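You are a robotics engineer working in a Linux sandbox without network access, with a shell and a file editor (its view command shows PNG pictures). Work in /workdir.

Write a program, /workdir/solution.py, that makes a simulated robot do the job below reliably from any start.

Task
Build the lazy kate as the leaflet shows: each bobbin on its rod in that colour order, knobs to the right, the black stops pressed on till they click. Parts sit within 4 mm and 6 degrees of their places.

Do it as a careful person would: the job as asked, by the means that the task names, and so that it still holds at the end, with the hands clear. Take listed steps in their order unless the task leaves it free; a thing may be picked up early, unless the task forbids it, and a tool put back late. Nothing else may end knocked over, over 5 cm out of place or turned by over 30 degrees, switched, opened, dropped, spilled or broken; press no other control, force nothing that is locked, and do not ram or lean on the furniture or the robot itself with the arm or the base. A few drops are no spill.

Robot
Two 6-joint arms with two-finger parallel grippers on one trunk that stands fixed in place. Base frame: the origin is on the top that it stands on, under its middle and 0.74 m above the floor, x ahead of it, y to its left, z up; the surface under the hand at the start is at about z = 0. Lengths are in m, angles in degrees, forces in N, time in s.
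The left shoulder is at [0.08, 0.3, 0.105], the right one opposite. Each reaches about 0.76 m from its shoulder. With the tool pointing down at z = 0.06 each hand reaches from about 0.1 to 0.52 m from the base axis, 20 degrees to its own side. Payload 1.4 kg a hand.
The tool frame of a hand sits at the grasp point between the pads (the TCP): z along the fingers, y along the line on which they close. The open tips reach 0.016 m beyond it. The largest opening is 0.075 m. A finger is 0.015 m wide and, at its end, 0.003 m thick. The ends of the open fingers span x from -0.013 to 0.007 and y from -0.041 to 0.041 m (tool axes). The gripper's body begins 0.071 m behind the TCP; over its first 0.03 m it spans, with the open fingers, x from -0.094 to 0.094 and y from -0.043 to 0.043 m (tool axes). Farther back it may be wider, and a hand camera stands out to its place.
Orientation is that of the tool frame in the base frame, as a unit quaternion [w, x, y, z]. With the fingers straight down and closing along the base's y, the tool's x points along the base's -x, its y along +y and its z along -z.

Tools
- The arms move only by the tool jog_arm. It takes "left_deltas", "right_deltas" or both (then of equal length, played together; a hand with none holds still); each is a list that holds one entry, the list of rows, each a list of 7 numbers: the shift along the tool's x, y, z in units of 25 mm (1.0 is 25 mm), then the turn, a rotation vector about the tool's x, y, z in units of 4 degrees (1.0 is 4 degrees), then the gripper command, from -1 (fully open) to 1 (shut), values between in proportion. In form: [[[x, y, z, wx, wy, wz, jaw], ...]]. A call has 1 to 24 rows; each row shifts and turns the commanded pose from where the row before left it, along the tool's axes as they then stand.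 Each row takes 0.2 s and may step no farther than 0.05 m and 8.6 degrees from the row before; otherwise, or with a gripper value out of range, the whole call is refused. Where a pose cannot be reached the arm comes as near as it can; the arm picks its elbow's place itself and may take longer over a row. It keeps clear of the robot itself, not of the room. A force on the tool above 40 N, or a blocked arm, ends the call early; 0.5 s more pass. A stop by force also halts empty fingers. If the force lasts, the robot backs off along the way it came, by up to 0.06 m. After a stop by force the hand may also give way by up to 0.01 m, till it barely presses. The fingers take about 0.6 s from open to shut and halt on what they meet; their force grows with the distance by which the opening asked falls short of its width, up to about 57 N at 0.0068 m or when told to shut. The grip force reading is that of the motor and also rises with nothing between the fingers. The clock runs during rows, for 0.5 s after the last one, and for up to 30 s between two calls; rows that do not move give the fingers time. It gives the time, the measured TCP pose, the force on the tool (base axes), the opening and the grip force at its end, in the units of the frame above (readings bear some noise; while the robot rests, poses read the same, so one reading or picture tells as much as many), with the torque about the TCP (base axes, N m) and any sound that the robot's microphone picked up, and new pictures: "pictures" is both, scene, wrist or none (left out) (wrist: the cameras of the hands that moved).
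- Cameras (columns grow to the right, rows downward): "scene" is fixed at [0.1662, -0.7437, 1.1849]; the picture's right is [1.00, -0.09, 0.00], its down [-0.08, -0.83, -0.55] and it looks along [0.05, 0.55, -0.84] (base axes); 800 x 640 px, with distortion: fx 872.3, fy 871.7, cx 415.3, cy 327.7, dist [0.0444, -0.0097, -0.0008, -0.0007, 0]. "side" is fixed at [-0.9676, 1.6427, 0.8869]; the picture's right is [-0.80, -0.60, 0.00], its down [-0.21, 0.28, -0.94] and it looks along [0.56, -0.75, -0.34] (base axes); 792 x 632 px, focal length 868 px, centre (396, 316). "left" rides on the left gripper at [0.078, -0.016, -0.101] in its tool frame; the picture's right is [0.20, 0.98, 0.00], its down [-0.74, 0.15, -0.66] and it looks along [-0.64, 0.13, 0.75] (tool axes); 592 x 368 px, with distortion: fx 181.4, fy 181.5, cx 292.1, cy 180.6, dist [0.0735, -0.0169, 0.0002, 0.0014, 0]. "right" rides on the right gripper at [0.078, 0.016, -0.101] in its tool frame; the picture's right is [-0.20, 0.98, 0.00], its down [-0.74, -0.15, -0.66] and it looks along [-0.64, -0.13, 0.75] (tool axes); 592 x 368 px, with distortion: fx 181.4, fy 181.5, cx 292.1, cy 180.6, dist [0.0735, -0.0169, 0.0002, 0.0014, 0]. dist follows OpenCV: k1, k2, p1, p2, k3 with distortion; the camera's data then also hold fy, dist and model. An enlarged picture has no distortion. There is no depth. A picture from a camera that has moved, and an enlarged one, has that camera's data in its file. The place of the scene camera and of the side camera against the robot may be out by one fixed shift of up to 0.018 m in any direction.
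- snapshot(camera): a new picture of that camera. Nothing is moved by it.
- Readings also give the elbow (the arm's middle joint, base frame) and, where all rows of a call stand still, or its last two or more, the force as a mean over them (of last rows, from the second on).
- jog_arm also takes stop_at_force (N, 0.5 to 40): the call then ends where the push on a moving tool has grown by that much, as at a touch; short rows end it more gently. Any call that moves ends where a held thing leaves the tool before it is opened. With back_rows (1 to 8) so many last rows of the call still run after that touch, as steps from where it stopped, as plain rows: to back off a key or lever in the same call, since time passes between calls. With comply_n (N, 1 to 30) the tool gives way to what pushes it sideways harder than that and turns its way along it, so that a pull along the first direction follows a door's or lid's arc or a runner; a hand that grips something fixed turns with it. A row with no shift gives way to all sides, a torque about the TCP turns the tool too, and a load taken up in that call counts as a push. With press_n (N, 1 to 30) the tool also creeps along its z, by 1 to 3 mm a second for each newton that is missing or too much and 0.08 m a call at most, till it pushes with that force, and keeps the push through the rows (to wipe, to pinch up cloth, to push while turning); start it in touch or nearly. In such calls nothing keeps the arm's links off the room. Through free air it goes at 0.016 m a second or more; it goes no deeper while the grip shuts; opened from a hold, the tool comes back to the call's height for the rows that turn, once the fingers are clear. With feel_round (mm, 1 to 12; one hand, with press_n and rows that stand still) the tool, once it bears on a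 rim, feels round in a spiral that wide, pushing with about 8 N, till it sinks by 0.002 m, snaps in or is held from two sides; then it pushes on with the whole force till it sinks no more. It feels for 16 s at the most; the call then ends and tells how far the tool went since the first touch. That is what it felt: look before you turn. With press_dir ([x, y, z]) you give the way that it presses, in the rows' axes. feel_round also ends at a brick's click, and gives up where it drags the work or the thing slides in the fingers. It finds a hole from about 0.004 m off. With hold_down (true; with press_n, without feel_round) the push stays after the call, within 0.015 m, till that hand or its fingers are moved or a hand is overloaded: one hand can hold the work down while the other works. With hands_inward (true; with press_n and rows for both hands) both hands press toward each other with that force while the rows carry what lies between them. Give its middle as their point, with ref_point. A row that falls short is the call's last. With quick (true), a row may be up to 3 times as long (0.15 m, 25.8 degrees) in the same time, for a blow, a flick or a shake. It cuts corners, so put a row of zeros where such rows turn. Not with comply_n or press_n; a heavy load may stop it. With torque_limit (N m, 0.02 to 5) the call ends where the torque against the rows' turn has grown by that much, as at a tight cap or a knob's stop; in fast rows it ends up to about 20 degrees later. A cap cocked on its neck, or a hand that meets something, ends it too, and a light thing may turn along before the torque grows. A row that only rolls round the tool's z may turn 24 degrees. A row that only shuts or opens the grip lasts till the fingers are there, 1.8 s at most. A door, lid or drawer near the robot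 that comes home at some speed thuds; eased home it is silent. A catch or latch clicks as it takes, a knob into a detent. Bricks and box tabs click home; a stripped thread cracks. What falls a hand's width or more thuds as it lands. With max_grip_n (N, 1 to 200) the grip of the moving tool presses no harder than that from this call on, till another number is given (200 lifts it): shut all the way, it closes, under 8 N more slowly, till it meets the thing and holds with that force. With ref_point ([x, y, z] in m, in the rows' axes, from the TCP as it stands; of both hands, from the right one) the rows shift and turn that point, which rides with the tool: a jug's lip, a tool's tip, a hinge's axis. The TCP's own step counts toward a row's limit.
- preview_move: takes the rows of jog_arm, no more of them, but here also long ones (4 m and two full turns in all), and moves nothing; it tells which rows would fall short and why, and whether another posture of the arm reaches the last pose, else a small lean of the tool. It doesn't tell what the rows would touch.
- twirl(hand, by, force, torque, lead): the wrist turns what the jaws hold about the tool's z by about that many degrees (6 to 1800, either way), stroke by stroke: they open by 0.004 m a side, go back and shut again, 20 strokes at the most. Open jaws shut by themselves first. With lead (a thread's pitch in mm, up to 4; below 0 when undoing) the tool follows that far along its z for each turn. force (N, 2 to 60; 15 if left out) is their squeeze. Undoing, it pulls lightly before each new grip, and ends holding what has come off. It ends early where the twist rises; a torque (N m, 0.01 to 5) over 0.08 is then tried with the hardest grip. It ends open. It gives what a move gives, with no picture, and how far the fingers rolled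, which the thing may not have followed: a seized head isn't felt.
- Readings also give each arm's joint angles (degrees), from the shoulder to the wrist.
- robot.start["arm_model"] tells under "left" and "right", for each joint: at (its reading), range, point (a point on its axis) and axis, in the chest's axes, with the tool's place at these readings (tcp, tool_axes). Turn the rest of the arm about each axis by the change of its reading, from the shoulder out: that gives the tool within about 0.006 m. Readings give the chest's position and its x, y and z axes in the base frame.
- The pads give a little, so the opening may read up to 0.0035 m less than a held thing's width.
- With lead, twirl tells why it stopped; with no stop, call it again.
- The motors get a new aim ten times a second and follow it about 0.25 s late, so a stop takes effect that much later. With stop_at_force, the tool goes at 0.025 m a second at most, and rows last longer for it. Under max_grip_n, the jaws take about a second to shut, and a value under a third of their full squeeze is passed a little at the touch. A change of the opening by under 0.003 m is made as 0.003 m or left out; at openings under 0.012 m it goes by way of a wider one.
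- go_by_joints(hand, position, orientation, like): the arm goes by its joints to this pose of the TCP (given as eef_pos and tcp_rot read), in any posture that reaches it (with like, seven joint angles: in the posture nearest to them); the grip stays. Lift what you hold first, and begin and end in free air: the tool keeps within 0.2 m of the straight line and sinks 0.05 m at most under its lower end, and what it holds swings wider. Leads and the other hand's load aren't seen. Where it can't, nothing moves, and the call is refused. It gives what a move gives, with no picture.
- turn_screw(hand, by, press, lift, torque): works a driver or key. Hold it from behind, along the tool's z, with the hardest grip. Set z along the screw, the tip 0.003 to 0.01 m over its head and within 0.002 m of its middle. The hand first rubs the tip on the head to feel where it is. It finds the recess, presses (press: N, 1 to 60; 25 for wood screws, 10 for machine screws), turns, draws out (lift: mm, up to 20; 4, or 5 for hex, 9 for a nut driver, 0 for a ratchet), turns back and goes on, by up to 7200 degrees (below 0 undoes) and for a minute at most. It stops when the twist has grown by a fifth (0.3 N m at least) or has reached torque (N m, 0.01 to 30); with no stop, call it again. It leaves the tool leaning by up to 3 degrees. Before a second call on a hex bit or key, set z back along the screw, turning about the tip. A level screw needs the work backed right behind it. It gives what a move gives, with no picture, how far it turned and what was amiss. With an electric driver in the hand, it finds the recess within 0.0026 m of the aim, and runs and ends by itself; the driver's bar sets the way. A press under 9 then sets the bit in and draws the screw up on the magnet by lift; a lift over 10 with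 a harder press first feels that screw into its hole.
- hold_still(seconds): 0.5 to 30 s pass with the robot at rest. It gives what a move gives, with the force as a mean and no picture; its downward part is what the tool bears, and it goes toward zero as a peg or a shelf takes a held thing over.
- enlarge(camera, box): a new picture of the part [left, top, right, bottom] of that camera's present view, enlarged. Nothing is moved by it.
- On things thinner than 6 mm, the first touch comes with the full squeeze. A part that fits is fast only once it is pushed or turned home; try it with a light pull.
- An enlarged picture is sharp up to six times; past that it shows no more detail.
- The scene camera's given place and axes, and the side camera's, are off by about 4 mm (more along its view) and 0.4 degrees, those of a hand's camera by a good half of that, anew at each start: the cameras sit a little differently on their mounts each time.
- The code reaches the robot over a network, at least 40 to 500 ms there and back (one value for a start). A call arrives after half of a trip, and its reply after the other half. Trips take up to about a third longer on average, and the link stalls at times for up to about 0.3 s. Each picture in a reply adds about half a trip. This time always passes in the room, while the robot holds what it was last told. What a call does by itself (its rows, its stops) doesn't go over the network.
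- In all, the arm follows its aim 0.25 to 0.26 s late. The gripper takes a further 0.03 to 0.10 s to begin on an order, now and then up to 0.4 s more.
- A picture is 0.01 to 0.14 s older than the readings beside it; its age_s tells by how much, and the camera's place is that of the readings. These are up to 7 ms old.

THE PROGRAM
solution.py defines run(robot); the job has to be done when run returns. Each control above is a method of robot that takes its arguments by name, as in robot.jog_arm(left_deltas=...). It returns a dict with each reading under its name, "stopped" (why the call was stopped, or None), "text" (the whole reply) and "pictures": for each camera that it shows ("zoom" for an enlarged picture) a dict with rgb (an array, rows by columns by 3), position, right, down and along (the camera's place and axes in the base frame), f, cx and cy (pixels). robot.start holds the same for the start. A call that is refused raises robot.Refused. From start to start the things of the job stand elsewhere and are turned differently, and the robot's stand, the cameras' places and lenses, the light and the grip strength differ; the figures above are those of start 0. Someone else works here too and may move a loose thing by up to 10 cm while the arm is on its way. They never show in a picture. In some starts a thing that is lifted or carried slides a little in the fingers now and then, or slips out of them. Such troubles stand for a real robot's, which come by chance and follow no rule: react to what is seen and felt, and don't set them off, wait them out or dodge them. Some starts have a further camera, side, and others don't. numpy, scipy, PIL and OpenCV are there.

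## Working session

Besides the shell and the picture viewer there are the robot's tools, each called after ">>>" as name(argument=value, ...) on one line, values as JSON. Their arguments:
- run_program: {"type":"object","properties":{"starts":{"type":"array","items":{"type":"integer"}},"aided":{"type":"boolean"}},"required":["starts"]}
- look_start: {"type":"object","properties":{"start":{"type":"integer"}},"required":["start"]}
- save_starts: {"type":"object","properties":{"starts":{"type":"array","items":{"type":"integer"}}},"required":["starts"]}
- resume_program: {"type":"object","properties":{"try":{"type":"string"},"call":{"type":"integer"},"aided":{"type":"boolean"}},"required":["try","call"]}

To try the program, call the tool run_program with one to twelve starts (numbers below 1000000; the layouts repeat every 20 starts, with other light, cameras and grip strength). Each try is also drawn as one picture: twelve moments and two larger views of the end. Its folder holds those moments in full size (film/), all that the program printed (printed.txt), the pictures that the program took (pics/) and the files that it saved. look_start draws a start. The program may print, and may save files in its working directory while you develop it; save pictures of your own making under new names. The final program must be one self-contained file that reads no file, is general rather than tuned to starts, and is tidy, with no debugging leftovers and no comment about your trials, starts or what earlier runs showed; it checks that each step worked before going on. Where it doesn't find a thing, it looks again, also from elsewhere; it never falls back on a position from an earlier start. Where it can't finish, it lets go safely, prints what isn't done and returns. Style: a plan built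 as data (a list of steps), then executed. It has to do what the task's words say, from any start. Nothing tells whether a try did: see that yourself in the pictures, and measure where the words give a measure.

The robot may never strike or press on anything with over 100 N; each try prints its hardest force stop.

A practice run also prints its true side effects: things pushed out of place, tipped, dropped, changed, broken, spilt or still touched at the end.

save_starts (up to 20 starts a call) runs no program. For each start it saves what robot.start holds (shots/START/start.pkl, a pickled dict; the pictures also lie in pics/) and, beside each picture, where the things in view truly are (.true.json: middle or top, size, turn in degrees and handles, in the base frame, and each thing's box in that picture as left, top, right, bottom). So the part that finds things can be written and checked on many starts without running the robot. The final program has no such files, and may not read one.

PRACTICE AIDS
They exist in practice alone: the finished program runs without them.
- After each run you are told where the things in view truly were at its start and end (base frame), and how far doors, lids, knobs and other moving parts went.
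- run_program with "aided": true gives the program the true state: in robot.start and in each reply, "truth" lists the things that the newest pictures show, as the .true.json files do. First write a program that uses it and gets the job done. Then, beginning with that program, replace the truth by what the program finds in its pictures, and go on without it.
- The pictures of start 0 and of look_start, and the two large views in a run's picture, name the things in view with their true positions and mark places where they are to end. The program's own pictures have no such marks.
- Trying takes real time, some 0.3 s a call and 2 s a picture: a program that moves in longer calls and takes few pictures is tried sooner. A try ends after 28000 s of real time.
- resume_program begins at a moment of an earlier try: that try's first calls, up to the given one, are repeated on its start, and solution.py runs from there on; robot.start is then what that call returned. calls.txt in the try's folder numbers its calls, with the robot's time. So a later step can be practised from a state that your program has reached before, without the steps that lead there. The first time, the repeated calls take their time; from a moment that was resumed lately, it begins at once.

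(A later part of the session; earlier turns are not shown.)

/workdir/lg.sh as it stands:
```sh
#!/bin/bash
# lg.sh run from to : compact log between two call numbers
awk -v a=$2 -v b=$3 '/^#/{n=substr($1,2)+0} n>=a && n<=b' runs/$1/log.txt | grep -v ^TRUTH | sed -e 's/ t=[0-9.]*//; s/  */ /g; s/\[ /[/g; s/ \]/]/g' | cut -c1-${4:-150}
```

>>> run_program(starts=[34,23,42,46,49,50,53,57,61,64,74,79], aided=true)

```text
start 34: the program ran to its end; ended at 629 s after 421 calls; force stops 0; side effects: none; picture: runs/014_start34/film.png
truly, at the start (base frame, m): kate side board middle [0.317, 0.24, 0.039], turned -90.0 degrees; kate side board middle [0.317, 0.3, 0.039], turned -90.0 degrees; red plying bobbin middle [0.411, 0.07, 0.035], turned 0.0 degrees; bobbin rod middle [0.242, -0.408, 0.027], turned -178.0 degrees; yellow plying bobbin middle [0.231, 0.07, 0.035], turned 0.0 degrees; bobbin rod middle [0.317, -0.408, 0.027], turned -178.0 degrees; teal plying bobbin middle [0.321, 0.07, 0.035], turned 0.0 degrees; bobbin rod middle [0.392, -0.408, 0.027], turned -178.0 degrees; yarn guide post middle [0.407, 0.17, 0.054], turned -90.0 degrees; rod stop middle [0.219, 0.17, 0.019], turned 0.0 degrees; rod stop middle [0.274, 0.17, 0.019], turned 0.0 degrees; rod stop middle [0.329, 0.17, 0.019], turned 0.0 degrees; yellow t-shirt middle [0.286, 0.48, 0.032], its own corners (two of the hem, then the upper outer ends) [[0.29, 0.401, 0.001], [0.282, 0.473, 0.001], [0.384, 0.529, 0.001], [0.209, 0.425, 0.001]], the middle of its top edge [0.308, 0.564, 0.005], 20% lying open; lazy kate leaflet middle [0.581, -0.136, 0.133], turned -89.0 degrees; lazy kate base middle [0.315, -0.095, 0.018], turned -90.0 degrees; lazy kate kit board middle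 [0.317, -0.095, 0.014], turned -90.0 degrees
truly, at the end (base frame, m): kate side board middle [0.329, -0.128, 0.047], turned -86.0 degrees; kate side board middle [0.322, -0.027, 0.047], turned -86.0 degrees; red plying bobbin middle [0.257, -0.083, 0.057], turned 4.0 degrees; bobbin rod middle [0.393, -0.079, 0.059], turned -176.0 degrees; yellow plying bobbin middle [0.326, -0.078, 0.057], turned 4.0 degrees; bobbin rod middle [0.326, -0.083, 0.059], turned -176.0 degrees; teal plying bobbin middle [0.393, -0.072, 0.057], turned 4.0 degrees; bobbin rod middle [0.258, -0.088, 0.059], turned -176.0 degrees; yarn guide post middle [0.207, -0.086, 0.056], turned -84.0 degrees; rod stop middle [0.252, -0.015, 0.059], turned 4.0 degrees; rod stop middle [0.321, -0.01, 0.059], turned 4.0 degrees; rod stop middle [0.388, -0.005, 0.059], turned 4.0 degrees; lazy kate base middle [0.313, -0.078, 0.018], turned -86.0 degrees; lazy kate kit board middle [0.317, -0.095, 0.014], turned -90.0 degrees; cream napkin middle [0.327, -0.642, 0.022], its own corners [[0.408, -0.572, 0.001], [0.369, -0.693, 0.001], [0.342, -0.757, 0.001], [0.297, -0.587, 0.045]], 24% lying open; lazy kate leaflet middle [0.581, -0.136, 0.133], turned -89.0 degrees
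setback 5 the far rod isn't in its place

start 23: the program ran to its end; ended at 645 s after 441 calls; force stops 0; side effects: none; picture: runs/014_start23/film.png
truly, at the start (base frame, m): kate side board middle [0.267, 0.29, 0.039], turned -90.0 degrees; kate side board middle [0.267, 0.35, 0.039], turned -90.0 degrees; red plying bobbin middle [0.361, 0.12, 0.035], turned 0.0 degrees; bobbin rod middle [0.192, -0.358, 0.027], turned -178.0 degrees; yellow plying bobbin middle [0.181, 0.12, 0.035], turned 0.0 degrees; bobbin rod middle [0.267, -0.358, 0.027], turned -178.0 degrees; teal plying bobbin middle [0.271, 0.12, 0.035], turned 0.0 degrees; bobbin rod middle [0.342, -0.358, 0.027], turned -178.0 degrees; yarn guide post middle [0.357, 0.22, 0.054], turned -90.0 degrees; rod stop middle [0.169, 0.22, 0.019], turned 0.0 degrees; rod stop middle [0.224, 0.22, 0.019], turned 0.0 degrees; rod stop middle [0.279, 0.22, 0.019], turned 0.0 degrees; lazy kate leaflet middle [0.545, -0.043, 0.133], turned -94.0 degrees; yellow t-shirt middle [0.236, 0.53, 0.032], its own corners (two of the hem, then the upper outer ends) [[0.24, 0.451, 0.001], [0.232, 0.523, 0.001], [0.334, 0.579, 0.001], [0.159, 0.475, 0.001]], the middle of its top edge [0.258, 0.614, 0.005], 20% lying open; lazy kate base middle [0.265, -0.045, 0.018], turned -90.0 degrees; lazy kate kit board middle [0.267, -0.045, 0.014], turned -90.0 degrees
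truly, at the end (base frame, m): kate side board middle [0.276, -0.095, 0.047], turned -90.0 degrees; kate side board middle [0.277, 0.007, 0.047], turned -90.0 degrees; red plying bobbin middle [0.209, -0.044, 0.057], turned 0.0 degrees; bobbin rod middle [0.344, -0.05, 0.059], turned -180.0 degrees; yellow plying bobbin middle [0.277, -0.044, 0.057], turned 179.0 degrees; bobbin rod middle [0.276, -0.05, 0.059], turned 179.0 degrees; teal plying bobbin middle [0.344, -0.044, 0.057], turned 0.0 degrees; bobbin rod middle [0.209, -0.051, 0.059], turned 179.0 degrees; yarn guide post middle [0.158, -0.044, 0.056], turned -89.0 degrees; rod stop middle [0.209, 0.023, 0.059], turned -1.0 degrees; rod stop middle [0.277, 0.024, 0.059], turned 0.0 degrees; rod stop middle [0.344, 0.024, 0.059], turned 0.0 degrees; lazy kate base middle [0.265, -0.044, 0.018], turned -90.0 degrees; lazy kate kit board middle [0.267, -0.045, 0.014], turned -90.0 degrees; cream napkin middle [0.277, -0.592, 0.022], its own corners [[0.358, -0.522, 0.001], [0.319, -0.643, 0.001], [0.292, -0.707, 0.001], [0.247, -0.537, 0.045]], 24% lying open; lazy kate leaflet middle [0.545, -0.043, 0.133], turned -94.0 degrees

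start 42: the program ran to its end; ended at 766 s after 433 calls; force stops 0; side effects: none; picture: runs/014_start42/film.png
truly, at the start (base frame, m): kate side board middle [0.317, 0.34, 0.039], turned -90.0 degrees; kate side board middle [0.317, 0.4, 0.039], turned -90.0 degrees; red plying bobbin middle [0.411, 0.17, 0.035], turned 0.0 degrees; bobbin rod middle [0.242, -0.308, 0.027], turned -178.0 degrees; yellow plying bobbin middle [0.231, 0.17, 0.035], turned 0.0 degrees; bobbin rod middle [0.317, -0.308, 0.027], turned -178.0 degrees; teal plying bobbin middle [0.321, 0.17, 0.035], turned 0.0 degrees; bobbin rod middle [0.392, -0.308, 0.027], turned -178.0 degrees; yarn guide post middle [0.407, 0.27, 0.054], turned -90.0 degrees; rod stop middle [0.219, 0.27, 0.019], turned 0.0 degrees; rod stop middle [0.274, 0.27, 0.019], turned 0.0 degrees; rod stop middle [0.329, 0.27, 0.019], turned 0.0 degrees; cream napkin middle [0.327, -0.542, 0.022], its own corners [[0.408, -0.472, 0.001], [0.369, -0.593, 0.001], [0.342, -0.657, 0.001], [0.297, -0.487, 0.045]], 24% lying open; yellow t-shirt middle [0.286, 0.58, 0.032], its own corners (two of the hem, then the upper outer ends) [[0.29, 0.501, 0.001], [0.282, 0.573, 0.001], [0.384, 0.629, 0.001], [0.209, 0.525, 0.001]], the middle of its top edge [0.308, 0.664, 0.005], 20% lying open; lazy kate base middle [0.315, 0.005, 0.018], turned -90.0 degrees; lazy kate kit board middle [0.317, 0.005, 0.014], turned -90.0 degrees
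truly, at the end (base frame, m): kate side board middle [0.326, -0.045, 0.047], turned -90.0 degrees; kate side board middle [0.327, 0.056, 0.047], turned -90.0 degrees; red plying bobbin middle [0.259, 0.007, 0.057], turned -1.0 degrees; bobbin rod middle [0.395, 0.0, 0.059], turned 179.0 degrees; yellow plying bobbin middle [0.327, 0.007, 0.057], turned -1.0 degrees; bobbin rod middle [0.327, 0.001, 0.059], turned 180.0 degrees; teal plying bobbin middle [0.395, 0.007, 0.057], turned -1.0 degrees; bobbin rod middle [0.259, 0.001, 0.059], turned 179.0 degrees; yarn guide post middle [0.208, 0.005, 0.056], turned -89.0 degrees; rod stop middle [0.26, 0.075, 0.059], turned -1.0 degrees; rod stop middle [0.327, 0.075, 0.059], turned 0.0 degrees; rod stop middle [0.396, 0.074, 0.059], turned 0.0 degrees; lazy kate base middle [0.315, 0.005, 0.018], turned -90.0 degrees; lazy kate kit board middle [0.317, 0.005, 0.014], turned -90.0 degrees; cream napkin middle [0.327, -0.542, 0.022], its own corners [[0.408, -0.472, 0.001], [0.369, -0.593, 0.001], [0.342, -0.657, 0.001], [0.297, -0.487, 0.045]], 24% lying open; lazy kate leaflet middle [0.616, -0.02, 0.133], turned -91.0 degrees
setback 1 the right board didn't find its slot

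start 46: the program ran to its end; ended at 576 s after 426 calls; force stops 0; side effects: none; picture: runs/014_start46/film.png
truly, at the start (base frame, m): kate side board middle [0.267, 0.29, 0.039], turned -90.0 degrees; kate side board middle [0.267, 0.35, 0.039], turned -90.0 degrees; red plying bobbin middle [0.361, 0.12, 0.035], turned 0.0 degrees; bobbin rod middle [0.192, -0.358, 0.027], turned -178.0 degrees; yellow plying bobbin middle [0.181, 0.12, 0.035], turned 0.0 degrees; bobbin rod middle [0.267, -0.358, 0.027], turned -178.0 degrees; teal plying bobbin middle [0.271, 0.12, 0.035], turned 0.0 degrees; bobbin rod middle [0.342, -0.358, 0.027], turned -178.0 degrees; yarn guide post middle [0.357, 0.22, 0.054], turned -90.0 degrees; rod stop middle [0.169, 0.22, 0.019], turned 0.0 degrees; rod stop middle [0.224, 0.22, 0.019], turned 0.0 degrees; rod stop middle [0.279, 0.22, 0.019], turned 0.0 degrees; lazy kate leaflet middle [0.535, -0.134, 0.133], turned -92.0 degrees; yellow t-shirt middle [0.236, 0.53, 0.032], its own corners (two of the hem, then the upper outer ends) [[0.24, 0.451, 0.001], [0.232, 0.523, 0.001], [0.334, 0.579, 0.001], [0.159, 0.475, 0.001]], the middle of its top edge [0.258, 0.614, 0.005], 20% lying open; lazy kate base middle [0.265, -0.045, 0.018], turned -90.0 degrees; lazy kate kit board middle [0.267, -0.045, 0.014], turned -90.0 degrees
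truly, at the end (base frame, m): kate side board middle [0.276, -0.096, 0.047], turned -90.0 degrees; kate side board middle [0.276, 0.006, 0.047], turned -90.0 degrees; red plying bobbin middle [0.208, -0.044, 0.057], turned 0.0 degrees; bobbin rod middle [0.343, -0.05, 0.059], turned -180.0 degrees; yellow plying bobbin middle [0.275, -0.044, 0.057], turned 0.0 degrees; bobbin rod middle [0.276, -0.05, 0.059], turned 0.0 degrees; teal plying bobbin middle [0.344, -0.045, 0.057], turned 0.0 degrees; bobbin rod middle [0.208, -0.05, 0.059], turned -180.0 degrees; yarn guide post middle [0.157, -0.045, 0.056], turned -90.0 degrees; rod stop middle [0.207, 0.024, 0.059], turned 0.0 degrees; rod stop middle [0.275, 0.024, 0.059], turned 0.0 degrees; rod stop middle [0.343, 0.024, 0.059], turned 0.0 degrees; lazy kate base middle [0.264, -0.045, 0.018], turned -90.0 degrees; lazy kate kit board middle [0.267, -0.045, 0.014], turned -90.0 degrees; cream napkin middle [0.277, -0.592, 0.022], its own corners [[0.358, -0.522, 0.001], [0.319, -0.643, 0.001], [0.292, -0.707, 0.001], [0.247, -0.537, 0.045]], 24% lying open; lazy kate leaflet middle [0.535, -0.134, 0.133], turned -92.0 degrees

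start 49: the program ran to its end; ended at 758 s after 463 calls; force stops 0; side effects: none; picture: runs/014_start49/film.png
truly, at the start (base frame, m): kate side board middle [0.317, 0.44, 0.039], turned -90.0 degrees; kate side board middle [0.317, 0.5, 0.039], turned -90.0 degrees; red plying bobbin middle [0.411, 0.27, 0.035], turned 0.0 degrees; bobbin rod middle [0.242, -0.208, 0.027], turned -178.0 degrees; yellow plying bobbin middle [0.231, 0.27, 0.035], turned 0.0 degrees; bobbin rod middle [0.317, -0.208, 0.027], turned -178.0 degrees; teal plying bobbin middle [0.321, 0.27, 0.035], turned 0.0 degrees; bobbin rod middle [0.392, -0.208, 0.027], turned -178.0 degrees; yarn guide post middle [0.407, 0.37, 0.054], turned -90.0 degrees; rod stop middle [0.219, 0.37, 0.019], turned 0.0 degrees; rod stop middle [0.274, 0.37, 0.019], turned 0.0 degrees; rod stop middle [0.329, 0.37, 0.019], turned 0.0 degrees; cream napkin middle [0.327, -0.442, 0.022], its own corners [[0.408, -0.372, 0.001], [0.369, -0.493, 0.001], [0.342, -0.557, 0.001], [0.297, -0.387, 0.045]], 24% lying open; lazy kate base middle [0.315, 0.105, 0.018], turned -90.0 degrees; lazy kate kit board middle [0.317, 0.105, 0.014], turned -90.0 degrees; lazy kate leaflet middle [0.615, 0.065, 0.133], turned -101.0 degrees
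truly, at the end (base frame, m): kate side board middle [0.327, 0.054, 0.047], turned -90.0 degrees; kate side board middle [0.327, 0.157, 0.047], turned -90.0 degrees; red plying bobbin middle [0.259, 0.107, 0.057], turned 0.0 degrees; bobbin rod middle [0.395, 0.1, 0.059], turned -180.0 degrees; yellow plying bobbin middle [0.327, 0.107, 0.057], turned 0.0 degrees; bobbin rod middle [0.327, 0.101, 0.059], turned -180.0 degrees; teal plying bobbin middle [0.395, 0.106, 0.057], turned 0.0 degrees; bobbin rod middle [0.259, 0.1, 0.059], turned 180.0 degrees; yarn guide post middle [0.208, 0.106, 0.056], turned -90.0 degrees; rod stop middle [0.259, 0.174, 0.059], turned 180.0 degrees; rod stop middle [0.327, 0.175, 0.059], turned 0.0 degrees; rod stop middle [0.394, 0.174, 0.059], turned 0.0 degrees; lazy kate base middle [0.315, 0.105, 0.018], turned -90.0 degrees; lazy kate kit board middle [0.317, 0.105, 0.014], turned -90.0 degrees; cream napkin middle [0.327, -0.442, 0.022], its own corners [[0.408, -0.372, 0.001], [0.369, -0.493, 0.001], [0.342, -0.557, 0.001], [0.297, -0.387, 0.045]], 24% lying open; lazy kate leaflet middle [0.615, 0.065, 0.133], turned -101.0 degrees
setback 3 the far rod didn't enter the right board

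start 50: the program ran to its end; ended at 645 s after 461 calls; force stops 0; side effects: none; picture: runs/014_start50/film.png
truly, at the start (base frame, m): kate side board middle [0.317, 0.29, 0.039], turned -90.0 degrees; kate side board middle [0.317, 0.35, 0.039], turned -90.0 degrees; red plying bobbin middle [0.411, 0.12, 0.035], turned 0.0 degrees; bobbin rod middle [0.242, -0.358, 0.027], turned -178.0 degrees; yellow plying bobbin middle [0.231, 0.12, 0.035], turned 0.0 degrees; bobbin rod middle [0.317, -0.358, 0.027], turned -178.0 degrees; teal plying bobbin middle [0.321, 0.12, 0.035], turned 0.0 degrees; bobbin rod middle [0.392, -0.358, 0.027], turned -178.0 degrees; yarn guide post middle [0.407, 0.22, 0.054], turned -90.0 degrees; rod stop middle [0.219, 0.22, 0.019], turned 0.0 degrees; rod stop middle [0.274, 0.22, 0.019], turned 0.0 degrees; rod stop middle [0.329, 0.22, 0.019], turned 0.0 degrees; yellow t-shirt middle [0.286, 0.53, 0.032], its own corners (two of the hem, then the upper outer ends) [[0.29, 0.451, 0.001], [0.282, 0.523, 0.001], [0.384, 0.579, 0.001], [0.209, 0.475, 0.001]], the middle of its top edge [0.308, 0.614, 0.005], 20% lying open; lazy kate base middle [0.315, -0.045, 0.018], turned -90.0 degrees; lazy kate leaflet middle [0.585, -0.071, 0.133], turned -91.0 degrees; lazy kate kit board middle [0.317, -0.045, 0.014], turned -90.0 degrees
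truly, at the end (base frame, m): kate side board middle [0.326, -0.096, 0.047], turned -90.0 degrees; kate side board middle [0.326, 0.006, 0.047], turned -90.0 degrees; red plying bobbin middle [0.259, -0.043, 0.057], turned 0.0 degrees; bobbin rod middle [0.394, -0.051, 0.059], turned 180.0 degrees; yellow plying bobbin middle [0.326, -0.044, 0.057], turned 0.0 degrees; bobbin rod middle [0.326, -0.05, 0.059], turned 180.0 degrees; teal plying bobbin middle [0.394, -0.045, 0.057], turned 0.0 degrees; bobbin rod middle [0.259, -0.049, 0.059], turned 180.0 degrees; yarn guide post middle [0.207, -0.044, 0.056], turned -89.0 degrees; rod stop middle [0.259, 0.025, 0.059], turned 0.0 degrees; rod stop middle [0.326, 0.024, 0.059], turned 0.0 degrees; rod stop middle [0.394, 0.023, 0.059], turned 0.0 degrees; lazy kate base middle [0.314, -0.045, 0.018], turned -90.0 degrees; lazy kate kit board middle [0.317, -0.045, 0.014], turned -90.0 degrees; cream napkin middle [0.327, -0.592, 0.022], its own corners [[0.408, -0.522, 0.001], [0.369, -0.643, 0.001], [0.342, -0.707, 0.001], [0.297, -0.537, 0.045]], 24% lying open; lazy kate leaflet middle [0.585, -0.071, 0.133], turned -91.0 degrees
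setback 2 the left board didn't find its slot
setback 2 the left board didn't find its slot

start 53: the program ran to its end; ended at 618 s after 422 calls; force stops 0; side effects: none; picture: runs/014_start53/film.png
truly, at the start (base frame, m): kate side board middle [0.317, 0.39, 0.039], turned -90.0 degrees; kate side board middle [0.317, 0.45, 0.039], turned -90.0 degrees; red plying bobbin middle [0.411, 0.22, 0.035], turned 0.0 degrees; bobbin rod middle [0.242, -0.258, 0.027], turned -178.0 degrees; yellow plying bobbin middle [0.231, 0.22, 0.035], turned 0.0 degrees; bobbin rod middle [0.317, -0.258, 0.027], turned -178.0 degrees; teal plying bobbin middle [0.321, 0.22, 0.035], turned 0.0 degrees; bobbin rod middle [0.392, -0.258, 0.027], turned -178.0 degrees; yarn guide post middle [0.407, 0.32, 0.054], turned -90.0 degrees; rod stop middle [0.219, 0.32, 0.019], turned 0.0 degrees; rod stop middle [0.274, 0.32, 0.019], turned 0.0 degrees; rod stop middle [0.329, 0.32, 0.019], turned 0.0 degrees; cream napkin middle [0.327, -0.492, 0.022], its own corners [[0.408, -0.422, 0.001], [0.369, -0.543, 0.001], [0.342, -0.607, 0.001], [0.297, -0.437, 0.045]], 24% lying open; lazy kate base middle [0.315, 0.055, 0.018], turned -90.0 degrees; lazy kate kit board middle [0.317, 0.055, 0.014], turned -90.0 degrees; lazy kate leaflet middle [0.587, 0.052, 0.133], turned -93.0 degrees
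truly, at the end (base frame, m): kate side board middle [0.327, 0.004, 0.047], turned -90.0 degrees; kate side board middle [0.327, 0.106, 0.047], turned -90.0 degrees; red plying bobbin middle [0.259, 0.056, 0.057], turned 0.0 degrees; bobbin rod middle [0.394, 0.051, 0.059], turned -180.0 degrees; yellow plying bobbin middle [0.326, 0.056, 0.057], turned -1.0 degrees; bobbin rod middle [0.326, 0.05, 0.059], turned 180.0 degrees; teal plying bobbin middle [0.394, 0.056, 0.057], turned 0.0 degrees; bobbin rod middle [0.259, 0.05, 0.059], turned 180.0 degrees; yarn guide post middle [0.208, 0.055, 0.056], turned -88.0 degrees; rod stop middle [0.259, 0.124, 0.059], turned 0.0 degrees; rod stop middle [0.327, 0.124, 0.059], turned 0.0 degrees; rod stop middle [0.394, 0.125, 0.059], turned 0.0 degrees; lazy kate base middle [0.315, 0.055, 0.018], turned -90.0 degrees; lazy kate kit board middle [0.317, 0.055, 0.014], turned -90.0 degrees; cream napkin middle [0.327, -0.492, 0.022], its own corners [[0.408, -0.422, 0.001], [0.369, -0.543, 0.001], [0.342, -0.607, 0.001], [0.297, -0.437, 0.045]], 24% lying open; lazy kate leaflet middle [0.587, 0.052, 0.133], turned -93.0 degrees

start 57: the program ran to its end; ended at 556 s after 410 calls; force stops 0; side effects: none; picture: runs/014_start57/film.png
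truly, at the start (base frame, m): kate side board middle [0.317, 0.34, 0.039], turned -90.0 degrees; kate side board middle [0.317, 0.4, 0.039], turned -90.0 degrees; red plying bobbin middle [0.411, 0.17, 0.035], turned 0.0 degrees; bobbin rod middle [0.242, -0.308, 0.027], turned -178.0 degrees; yellow plying bobbin middle [0.231, 0.17, 0.035], turned 0.0 degrees; bobbin rod middle [0.317, -0.308, 0.027], turned -178.0 degrees; teal plying bobbin middle [0.321, 0.17, 0.035], turned 0.0 degrees; bobbin rod middle [0.392, -0.308, 0.027], turned -178.0 degrees; yarn guide post middle [0.407, 0.27, 0.054], turned -90.0 degrees; rod stop middle [0.219, 0.27, 0.019], turned 0.0 degrees; rod stop middle [0.274, 0.27, 0.019], turned 0.0 degrees; rod stop middle [0.329, 0.27, 0.019], turned 0.0 degrees; cream napkin middle [0.327, -0.542, 0.022], its own corners [[0.408, -0.472, 0.001], [0.369, -0.593, 0.001], [0.342, -0.657, 0.001], [0.297, -0.487, 0.045]], 24% lying open; lazy kate leaflet middle [0.601, -0.078, 0.133], turned -84.0 degrees; yellow t-shirt middle [0.286, 0.58, 0.032], its own corners (two of the hem, then the upper outer ends) [[0.29, 0.501, 0.001], [0.282, 0.573, 0.001], [0.384, 0.629, 0.001], [0.209, 0.525, 0.001]], the middle of its top edge [0.308, 0.664, 0.005], 20% lying open; lazy kate base middle [0.315, 0.005, 0.018], turned -90.0 degrees
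truly, at the end (base frame, m): kate side board middle [0.327, -0.046, 0.047], turned -90.0 degrees; kate side board middle [0.327, 0.056, 0.047], turned -90.0 degrees; red plying bobbin middle [0.26, 0.004, 0.057], turned 0.0 degrees; bobbin rod middle [0.395, -0.002, 0.059], turned -180.0 degrees; yellow plying bobbin middle [0.327, 0.005, 0.057], turned 0.0 degrees; bobbin rod middle [0.327, -0.002, 0.059], turned 180.0 degrees; teal plying bobbin middle [0.396, 0.005, 0.057], turned 0.0 degrees; bobbin rod middle [0.26, -0.002, 0.059], turned -180.0 degrees; yarn guide post middle [0.208, 0.005, 0.056], turned -91.0 degrees; rod stop middle [0.26, 0.072, 0.059], turned 0.0 degrees; rod stop middle [0.327, 0.072, 0.059], turned 0.0 degrees; rod stop middle [0.395, 0.072, 0.059], turned 0.0 degrees; lazy kate base middle [0.315, 0.005, 0.018], turned -90.0 degrees; lazy kate kit board middle [0.317, 0.005, 0.014], turned -90.0 degrees; cream napkin middle [0.327, -0.542, 0.022], its own corners [[0.408, -0.472, 0.001], [0.369, -0.593, 0.001], [0.342, -0.657, 0.001], [0.297, -0.487, 0.045]], 24% lying open; lazy kate leaflet middle [0.601, -0.078, 0.133], turned -84.0 degrees

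start 61: the program ran to its end; ended at 229 s after 157 calls; force stops 0; side effects: kate rod is still touched; picture: runs/014_start61/film.png
truly, at the start (base frame, m): kate side board middle [0.267, 0.29, 0.039], turned -90.0 degrees; kate side board middle [0.267, 0.35, 0.039], turned -90.0 degrees; red plying bobbin middle [0.361, 0.12, 0.035], turned 0.0 degrees; bobbin rod middle [0.192, -0.358, 0.027], turned -178.0 degrees; yellow plying bobbin middle [0.181, 0.12, 0.035], turned 0.0 degrees; bobbin rod middle [0.267, -0.358, 0.027], turned -178.0 degrees; teal plying bobbin middle [0.271, 0.12, 0.035], turned 0.0 degrees; bobbin rod middle [0.342, -0.358, 0.027], turned -178.0 degrees; yarn guide post middle [0.357, 0.22, 0.054], turned -90.0 degrees; rod stop middle [0.169, 0.22, 0.019], turned 0.0 degrees; rod stop middle [0.224, 0.22, 0.019], turned 0.0 degrees; rod stop middle [0.279, 0.22, 0.019], turned 0.0 degrees; lazy kate leaflet middle [0.561, -0.104, 0.133], turned -84.0 degrees; yellow t-shirt middle [0.236, 0.53, 0.032], its own corners (two of the hem, then the upper outer ends) [[0.24, 0.451, 0.001], [0.232, 0.523, 0.001], [0.334, 0.579, 0.001], [0.159, 0.475, 0.001]], the middle of its top edge [0.258, 0.614, 0.005], 20% lying open; lazy kate base middle [0.265, -0.045, 0.018], turned -90.0 degrees; lazy kate kit board middle [0.267, -0.045, 0.014], turned -90.0 degrees
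truly, at the end (base frame, m): kate side board middle [0.276, -0.096, 0.047], turned -90.0 degrees; kate side board middle [0.276, 0.007, 0.047], turned -90.0 degrees; red plying bobbin middle [0.361, 0.12, 0.035], turned 0.0 degrees; bobbin rod middle [0.353, -0.077, 0.092], turned -108.0 degrees; yellow plying bobbin middle [0.181, 0.12, 0.035], turned 0.0 degrees; bobbin rod middle [0.265, -0.357, 0.027], turned 179.0 degrees; teal plying bobbin middle [0.346, -0.042, 0.054], turned 0.0 degrees; bobbin rod middle [0.34, -0.357, 0.027], turned 179.0 degrees; yarn guide post middle [0.357, 0.22, 0.054], turned -90.0 degrees; rod stop middle [0.169, 0.22, 0.019], turned 0.0 degrees; rod stop middle [0.224, 0.22, 0.019], turned 0.0 degrees; rod stop middle [0.279, 0.22, 0.019], turned 0.0 degrees; lazy kate base middle [0.265, -0.045, 0.018], turned -90.0 degrees; lazy kate kit board middle [0.267, -0.045, 0.014], turned -90.0 degrees; lazy kate leaflet middle [0.561, -0.104, 0.133], turned -84.0 degrees
setback 5 stopped in row 7 (left hand): the held thing left the tool; the commanded pose is now the measured one
setback 5 the far rod has slid in the fingers
setback 5 the far rod has slid in the fingers
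setback 5 the far rod has slid in the fingers

start 64: the program ran to its end; ended at 703 s after 437 calls; force stops 0; side effects: none; picture: runs/014_start64/film.png
truly, at the start (base frame, m): kate side board middle [0.317, 0.34, 0.039], turned -90.0 degrees; kate side board middle [0.317, 0.4, 0.039], turned -90.0 degrees; red plying bobbin middle [0.411, 0.17, 0.035], turned 0.0 degrees; bobbin rod middle [0.242, -0.308, 0.027], turned -178.0 degrees; yellow plying bobbin middle [0.231, 0.17, 0.035], turned 0.0 degrees; bobbin rod middle [0.317, -0.308, 0.027], turned -178.0 degrees; teal plying bobbin middle [0.321, 0.17, 0.035], turned 0.0 degrees; bobbin rod middle [0.392, -0.308, 0.027], turned -178.0 degrees; yarn guide post middle [0.407, 0.27, 0.054], turned -90.0 degrees; rod stop middle [0.219, 0.27, 0.019], turned 0.0 degrees; rod stop middle [0.274, 0.27, 0.019], turned 0.0 degrees; rod stop middle [0.329, 0.27, 0.019], turned 0.0 degrees; cream napkin middle [0.327, -0.542, 0.022], its own corners [[0.408, -0.472, 0.001], [0.369, -0.593, 0.001], [0.342, -0.657, 0.001], [0.297, -0.487, 0.045]], 24% lying open; yellow t-shirt middle [0.286, 0.58, 0.032], its own corners (two of the hem, then the upper outer ends) [[0.29, 0.501, 0.001], [0.282, 0.573, 0.001], [0.384, 0.629, 0.001], [0.209, 0.525, 0.001]], the middle of its top edge [0.308, 0.664, 0.005], 20% lying open; lazy kate base middle [0.315, 0.005, 0.018], turned -90.0 degrees; lazy kate kit board middle [0.317, 0.005, 0.014], turned -90.0 degrees
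truly, at the end (base frame, m): kate side board middle [0.326, -0.045, 0.047], turned -90.0 degrees; kate side board middle [0.327, 0.056, 0.047], turned -90.0 degrees; red plying bobbin middle [0.258, 0.007, 0.057], turned 0.0 degrees; bobbin rod middle [0.394, 0.0, 0.059], turned 180.0 degrees; yellow plying bobbin middle [0.326, 0.006, 0.057], turned 0.0 degrees; bobbin rod middle [0.326, 0.001, 0.059], turned 180.0 degrees; teal plying bobbin middle [0.394, 0.006, 0.057], turned 0.0 degrees; bobbin rod middle [0.259, 0.001, 0.059], turned -180.0 degrees; yarn guide post middle [0.208, 0.006, 0.056], turned -90.0 degrees; rod stop middle [0.259, 0.075, 0.059], turned 0.0 degrees; rod stop middle [0.326, 0.075, 0.059], turned 0.0 degrees; rod stop middle [0.394, 0.074, 0.059], turned 0.0 degrees; lazy kate base middle [0.315, 0.005, 0.018], turned -90.0 degrees; lazy kate kit board middle [0.317, 0.005, 0.014], turned -90.0 degrees; cream napkin middle [0.327, -0.542, 0.022], its own corners [[0.408, -0.472, 0.001], [0.369, -0.593, 0.001], [0.342, -0.657, 0.001], [0.297, -0.487, 0.045]], 24% lying open; lazy kate leaflet middle [0.596, 0.006, 0.133], turned -87.0 degrees

start 74: the program ran to its end; ended at 234 s after 155 calls; force stops 0; side effects: kate rod is still touched; kate bobbin teal is still touched; picture: runs/014_start74/film.png
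truly, at the start (base frame, m): kate side board middle [0.317, 0.24, 0.039], turned -90.0 degrees; kate side board middle [0.317, 0.3, 0.039], turned -90.0 degrees; red plying bobbin middle [0.411, 0.07, 0.035], turned 0.0 degrees; bobbin rod middle [0.242, -0.408, 0.027], turned -178.0 degrees; yellow plying bobbin middle [0.231, 0.07, 0.035], turned 0.0 degrees; bobbin rod middle [0.317, -0.408, 0.027], turned -178.0 degrees; teal plying bobbin middle [0.321, 0.07, 0.035], turned 0.0 degrees; bobbin rod middle [0.392, -0.408, 0.027], turned -178.0 degrees; yarn guide post middle [0.407, 0.17, 0.054], turned -90.0 degrees; rod stop middle [0.219, 0.17, 0.019], turned 0.0 degrees; rod stop middle [0.274, 0.17, 0.019], turned 0.0 degrees; rod stop middle [0.329, 0.17, 0.019], turned 0.0 degrees; yellow t-shirt middle [0.286, 0.48, 0.032], its own corners (two of the hem, then the upper outer ends) [[0.29, 0.401, 0.001], [0.282, 0.473, 0.001], [0.384, 0.529, 0.001], [0.209, 0.425, 0.001]], the middle of its top edge [0.308, 0.564, 0.005], 20% lying open; lazy kate leaflet middle [0.581, -0.136, 0.133], turned -89.0 degrees; lazy kate base middle [0.315, -0.095, 0.018], turned -90.0 degrees; lazy kate kit board middle [0.317, -0.095, 0.014], turned -90.0 degrees
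truly, at the end (base frame, m): kate side board middle [0.326, -0.144, 0.047], turned -90.0 degrees; kate side board middle [0.326, -0.044, 0.047], turned -90.0 degrees; red plying bobbin middle [0.411, 0.07, 0.035], turned 0.0 degrees; bobbin rod middle [0.394, -0.212, 0.072], turned -26.0 degrees; yellow plying bobbin middle [0.231, 0.07, 0.035], turned 0.0 degrees; bobbin rod middle [0.315, -0.407, 0.027], turned 179.0 degrees; teal plying bobbin middle [0.394, -0.093, 0.059], turned -2.0 degrees; bobbin rod middle [0.39, -0.407, 0.027], turned 179.0 degrees; yarn guide post middle [0.407, 0.17, 0.054], turned -90.0 degrees; rod stop middle [0.219, 0.17, 0.019], turned 0.0 degrees; rod stop middle [0.274, 0.17, 0.019], turned 0.0 degrees; rod stop middle [0.329, 0.17, 0.019], turned 0.0 degrees; lazy kate base middle [0.314, -0.095, 0.018], turned -90.0 degrees; lazy kate kit board middle [0.317, -0.095, 0.014], turned -90.0 degrees; lazy kate leaflet middle [0.581, -0.136, 0.133], turned -89.0 degrees; cream napkin middle [0.327, -0.642, 0.022], its own corners [[0.408, -0.572, 0.001], [0.369, -0.693, 0.001], [0.342, -0.757, 0.001], [0.297, -0.587, 0.045]], 24% lying open
setback 3 the far rod stayed behind
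setback 4 the far rod didn't enter the teal bobbin
setback 4 the far rod didn't enter the teal bobbin
setback 4 the far rod didn't enter the teal bobbin
setback 4 the far rod didn't enter the teal bobbin

start 79: the program ran to its end; ended at 662 s after 398 calls; force stops 0; side effects: none; picture: runs/014_start79/film.png
truly, at the start (base frame, m): kate side board middle [0.317, 0.39, 0.039], turned -90.0 degrees; kate side board middle [0.317, 0.45, 0.039], turned -90.0 degrees; red plying bobbin middle [0.411, 0.22, 0.035], turned 0.0 degrees; bobbin rod middle [0.242, -0.258, 0.027], turned -178.0 degrees; yellow plying bobbin middle [0.231, 0.22, 0.035], turned 0.0 degrees; bobbin rod middle [0.317, -0.258, 0.027], turned -178.0 degrees; teal plying bobbin middle [0.321, 0.22, 0.035], turned 0.0 degrees; bobbin rod middle [0.392, -0.258, 0.027], turned -178.0 degrees; yarn guide post middle [0.407, 0.32, 0.054], turned -90.0 degrees; rod stop middle [0.219, 0.32, 0.019], turned 0.0 degrees; rod stop middle [0.274, 0.32, 0.019], turned 0.0 degrees; rod stop middle [0.329, 0.32, 0.019], turned 0.0 degrees; cream napkin middle [0.327, -0.492, 0.022], its own corners [[0.408, -0.422, 0.001], [0.369, -0.543, 0.001], [0.342, -0.607, 0.001], [0.297, -0.437, 0.045]], 24% lying open; lazy kate base middle [0.315, 0.055, 0.018], turned -90.0 degrees; lazy kate kit board middle [0.317, 0.055, 0.014], turned -90.0 degrees; lazy kate leaflet middle [0.596, -0.031, 0.133], turned -96.0 degrees
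truly, at the end (base frame, m): kate side board middle [0.327, 0.004, 0.047], turned -90.0 degrees; kate side board middle [0.327, 0.106, 0.047], turned -90.0 degrees; red plying bobbin middle [0.258, 0.057, 0.057], turned 0.0 degrees; bobbin rod middle [0.395, 0.05, 0.059], turned -180.0 degrees; yellow plying bobbin middle [0.327, 0.056, 0.057], turned 0.0 degrees; bobbin rod middle [0.327, 0.05, 0.059], turned -180.0 degrees; teal plying bobbin middle [0.395, 0.056, 0.057], turned 0.0 degrees; bobbin rod middle [0.259, 0.051, 0.059], turned -180.0 degrees; yarn guide post middle [0.207, 0.056, 0.056], turned -89.0 degrees; rod stop middle [0.258, 0.125, 0.059], turned 0.0 degrees; rod stop middle [0.327, 0.124, 0.059], turned 0.0 degrees; rod stop middle [0.395, 0.124, 0.059], turned 0.0 degrees; lazy kate base middle [0.315, 0.055, 0.018], turned -90.0 degrees; lazy kate kit board middle [0.317, 0.055, 0.014], turned -90.0 degrees; cream napkin middle [0.327, -0.492, 0.022], its own corners [[0.408, -0.422, 0.001], [0.369, -0.543, 0.001], [0.342, -0.607, 0.001], [0.297, -0.437, 0.045]], 24% lying open; lazy kate leaflet middle [0.596, -0.031, 0.133], turned -96.0 degrees
```

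```bash
cd /workdir; ./lg.sh 014_start61 112 150 125 | grep -v "fit 0\.[0-3]s" | head -60
```

```text
#113 fit 0.4s surprise 5.3 bas:380/453 rigboa:308/324 lefboa:243/307 teabob:199/233 farrod:103/168
#114 | l1 at [346.7 -31.8 109.8] off [-0.2 1.5 0.1 0.7 -0. 0.1] F [-0.4 -0.2 0.1] w 41.9
#115 | l1 at [346.2 -32.1 110.1] off [-0.7 1.5 -0.2 0.9 -0. 0.2] F [0.5 -0.9 -0.5] w 41.9
line up teal bobbin [1.4 0.3] [1. 0.4]
#116 | l5 at [346.8 -32.3 95.7] off [-0.7 1.7 0.4 0.4 -0.1 0.2] F [-0.3 -0.1 1.2] w 41.9
between 0 [0.2 0. 36.8 -0.6 -0. 0.1]
#117 | l7 at [346.1 -32.3 61.] off [-1.5 2. 2.3 0.1 -0. 0.1] F [0.1 0.9 1.1] w 41.9
#120 fit 1.4s surprise 3.6 bas:552/622 rigboa:314/354 lefboa:222/299 teabob:115/136 farrod:100/168
#121 | l1 at [346.5 -32.6 59.5] off [-1.7 1.3 2.5 -0.1 0.1 -0.] F [-0.7 0.9 1.1] w 41.9
line up teal bobbin [3.1 0.3] [0.6 0.3]
#122 | r6 at [348.3 -208.5 65.7] off [-1.6 0.5 1.2 0.5 0.1 0.2] F [3.9 -2.6 -0.1] w 20.1
#123 | r14 at [346.5 -150. 70.2] off [-2.1 3.7 5.8 2.1 0.5 0.1] F [1. -2.1 2.7] w 20.1
#126 fit 1.7s surprise 7.6 bas:556/617 rigboa:314/482 lefboa:246/318 teabob:125/198 farrod:59/104
#126 fit 0.5s surprise 0.6 teabob:115/195
#126 fit 0.5s surprise 0.6 teabob:107/192
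#126 fit 0.4s surprise 0.8 farrod:70/105
threaded 30 [-5.8 32.9 13.2] [-4.1 -38.9 5.3 3.2 0. 0.7] [0.7 2.2 -2. 0.8 0. 0.2]
#126 fit 0.5s surprise 0.8 teabob:127/194
check teal bobbin [0.7 2.2 -2. 0.8 0. 0.2] (125.0, 198)
#127 | l2 at [348.3 -31.4 58.4] off [-0.8 1.8 1.9 0.3 0. -0.1] F [-1.6 2.2 -0.5] w 56.1
#128 | l6 at [347.2 -31. 109.2] off [0.1 0. -0.1 -0.4 -0.3 -0.2] F [-1.4 1.4 -1.4] w 56.1
=== checkpoint 128 4 thread_bobbin ['teal bobbin', 'far rod'] real=642
watch left 0 [72. 71.7 71.4 58.6]
#129 STOP[stopped in row 7 (left hand): the held thing left the tool; the commanded pose is now the measured one] | l8 at [34
SETBACK 5 stopped in row 7 (left hand): the held thing left the tool; the commanded pose is now the measured one
watch left 0 [72. 71.7 71.4 58.6]
#130 | l3 at [343.5 85.5 103.9] off [-0.7 0.2 0.9 0.3 0.2 0.1] F [4.2 -1.3 1.2] w 4.3
#131 | r3 at [347.7 -136.1 75.1] off [-0.3 8.3 10.8 4.4 -0.1 -0.3] F [3. -2.9 2.5] w 20.1
#133 fit 1.0s surprise 4.5 bas:411/458 rigboa:62/281 lefboa:125/174 teabob:25/128 farrod:51/90 midrod:17/30
SETBACK 5 the far rod has slid in the fingers
watch left 0 [47. 46.7 46.4 46.1]
#134 | r1 at [347.6 -136. 75.] off [-0.1 8.9 10.6 4. -0.1 -0.2] F [2. -2.3 2.8] w 20.1
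#136 fit 0.4s surprise 2.4 bas:411/459 rigboa:59/292 lefboa:123/173 teabob:24/129 farrod:55/91 midrod:19/30
#137 | r4 at [348.6 -140. 73.9] off [0.1 14.9 18.8 7.1 -0.2 -0.5] F [0.7 -1.3 5.1] w 20.1
#138 | r3 at [348.1 -141.1 70.9] off [0.4 19.9 23.9 9.2 -0. -0.7] F [1.3 0.1 7.] w 20.1
#139 | r2 at [348.1 -147.8 60.5] off [-0.1 17.8 18.4 7.8 -0.1 -0.5] F [3.1 -1.8 4.3] w 20.1
#140 | r2 at [348.3 -147.5 60.8] off [-0.5 15.5 15.5 6.5 -0.2 -0.2] F [1.4 -1.6 2.5] w 20.1
line up far rod [23.1 4.2] [7.8 1.5]
REFIT far rod (22.0, 92) (71.0, 92) [-0.5 -1. -0.2 11.1 -0.2 0.5]
#143 | r6 at [349.3 -146.3 63.3] off [-2.7 11.1 13.4 5.4 0.4 0.2] F [-4. -2.8 4.1] w 20.1
#144 | r1 at [348.5 -144.7 62.7] off [-3.4 9.9 11.8 4.7 0.8 0.1] F [1.9 -3.4 4.5] w 20.1
#145 | r1 at [348.9 -143.8 62.8] off [-3.6 9.3 10.3 4.2 0.6 0.2] F [2.6 -4.3 3.1] w 20.1
#146 | r1 at [350.3 -143.6 63.6] off [-2.4 8.8 9.7 3.5 0.5 0.1] F [-3.3 -1.3 0.4] w 20.1
line up far rod [22.9 11.6] [3.6 0.9]
#148 fit 0.9s surprise 6.1 bas:351/395 rigboa:108/303 lefboa:106/149 teabob:78/122 farrod:39/88
REFIT far rod (39.0, 88) (55.0, 90) [-0.1 0.3 1.3 4. -0.1 0.8]
REFIT far rod (55.0, 90) (79.0, 94) [-0. -0.7 -1. 5.5 -0.3 -0.5]
#149 | r4 at [351.2 -142.1 67.8] off [-1.7 7.4 11.9 4. 0.3 0.1] F [-3.8 -5.6 5.2] w 20.1
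#150 | r1 at [350.4 -140.4 66.] off [-0.8 8.4 12.2 4. 0.5 -0.2] F [1.6 -4. 6.4] w 20.5
```

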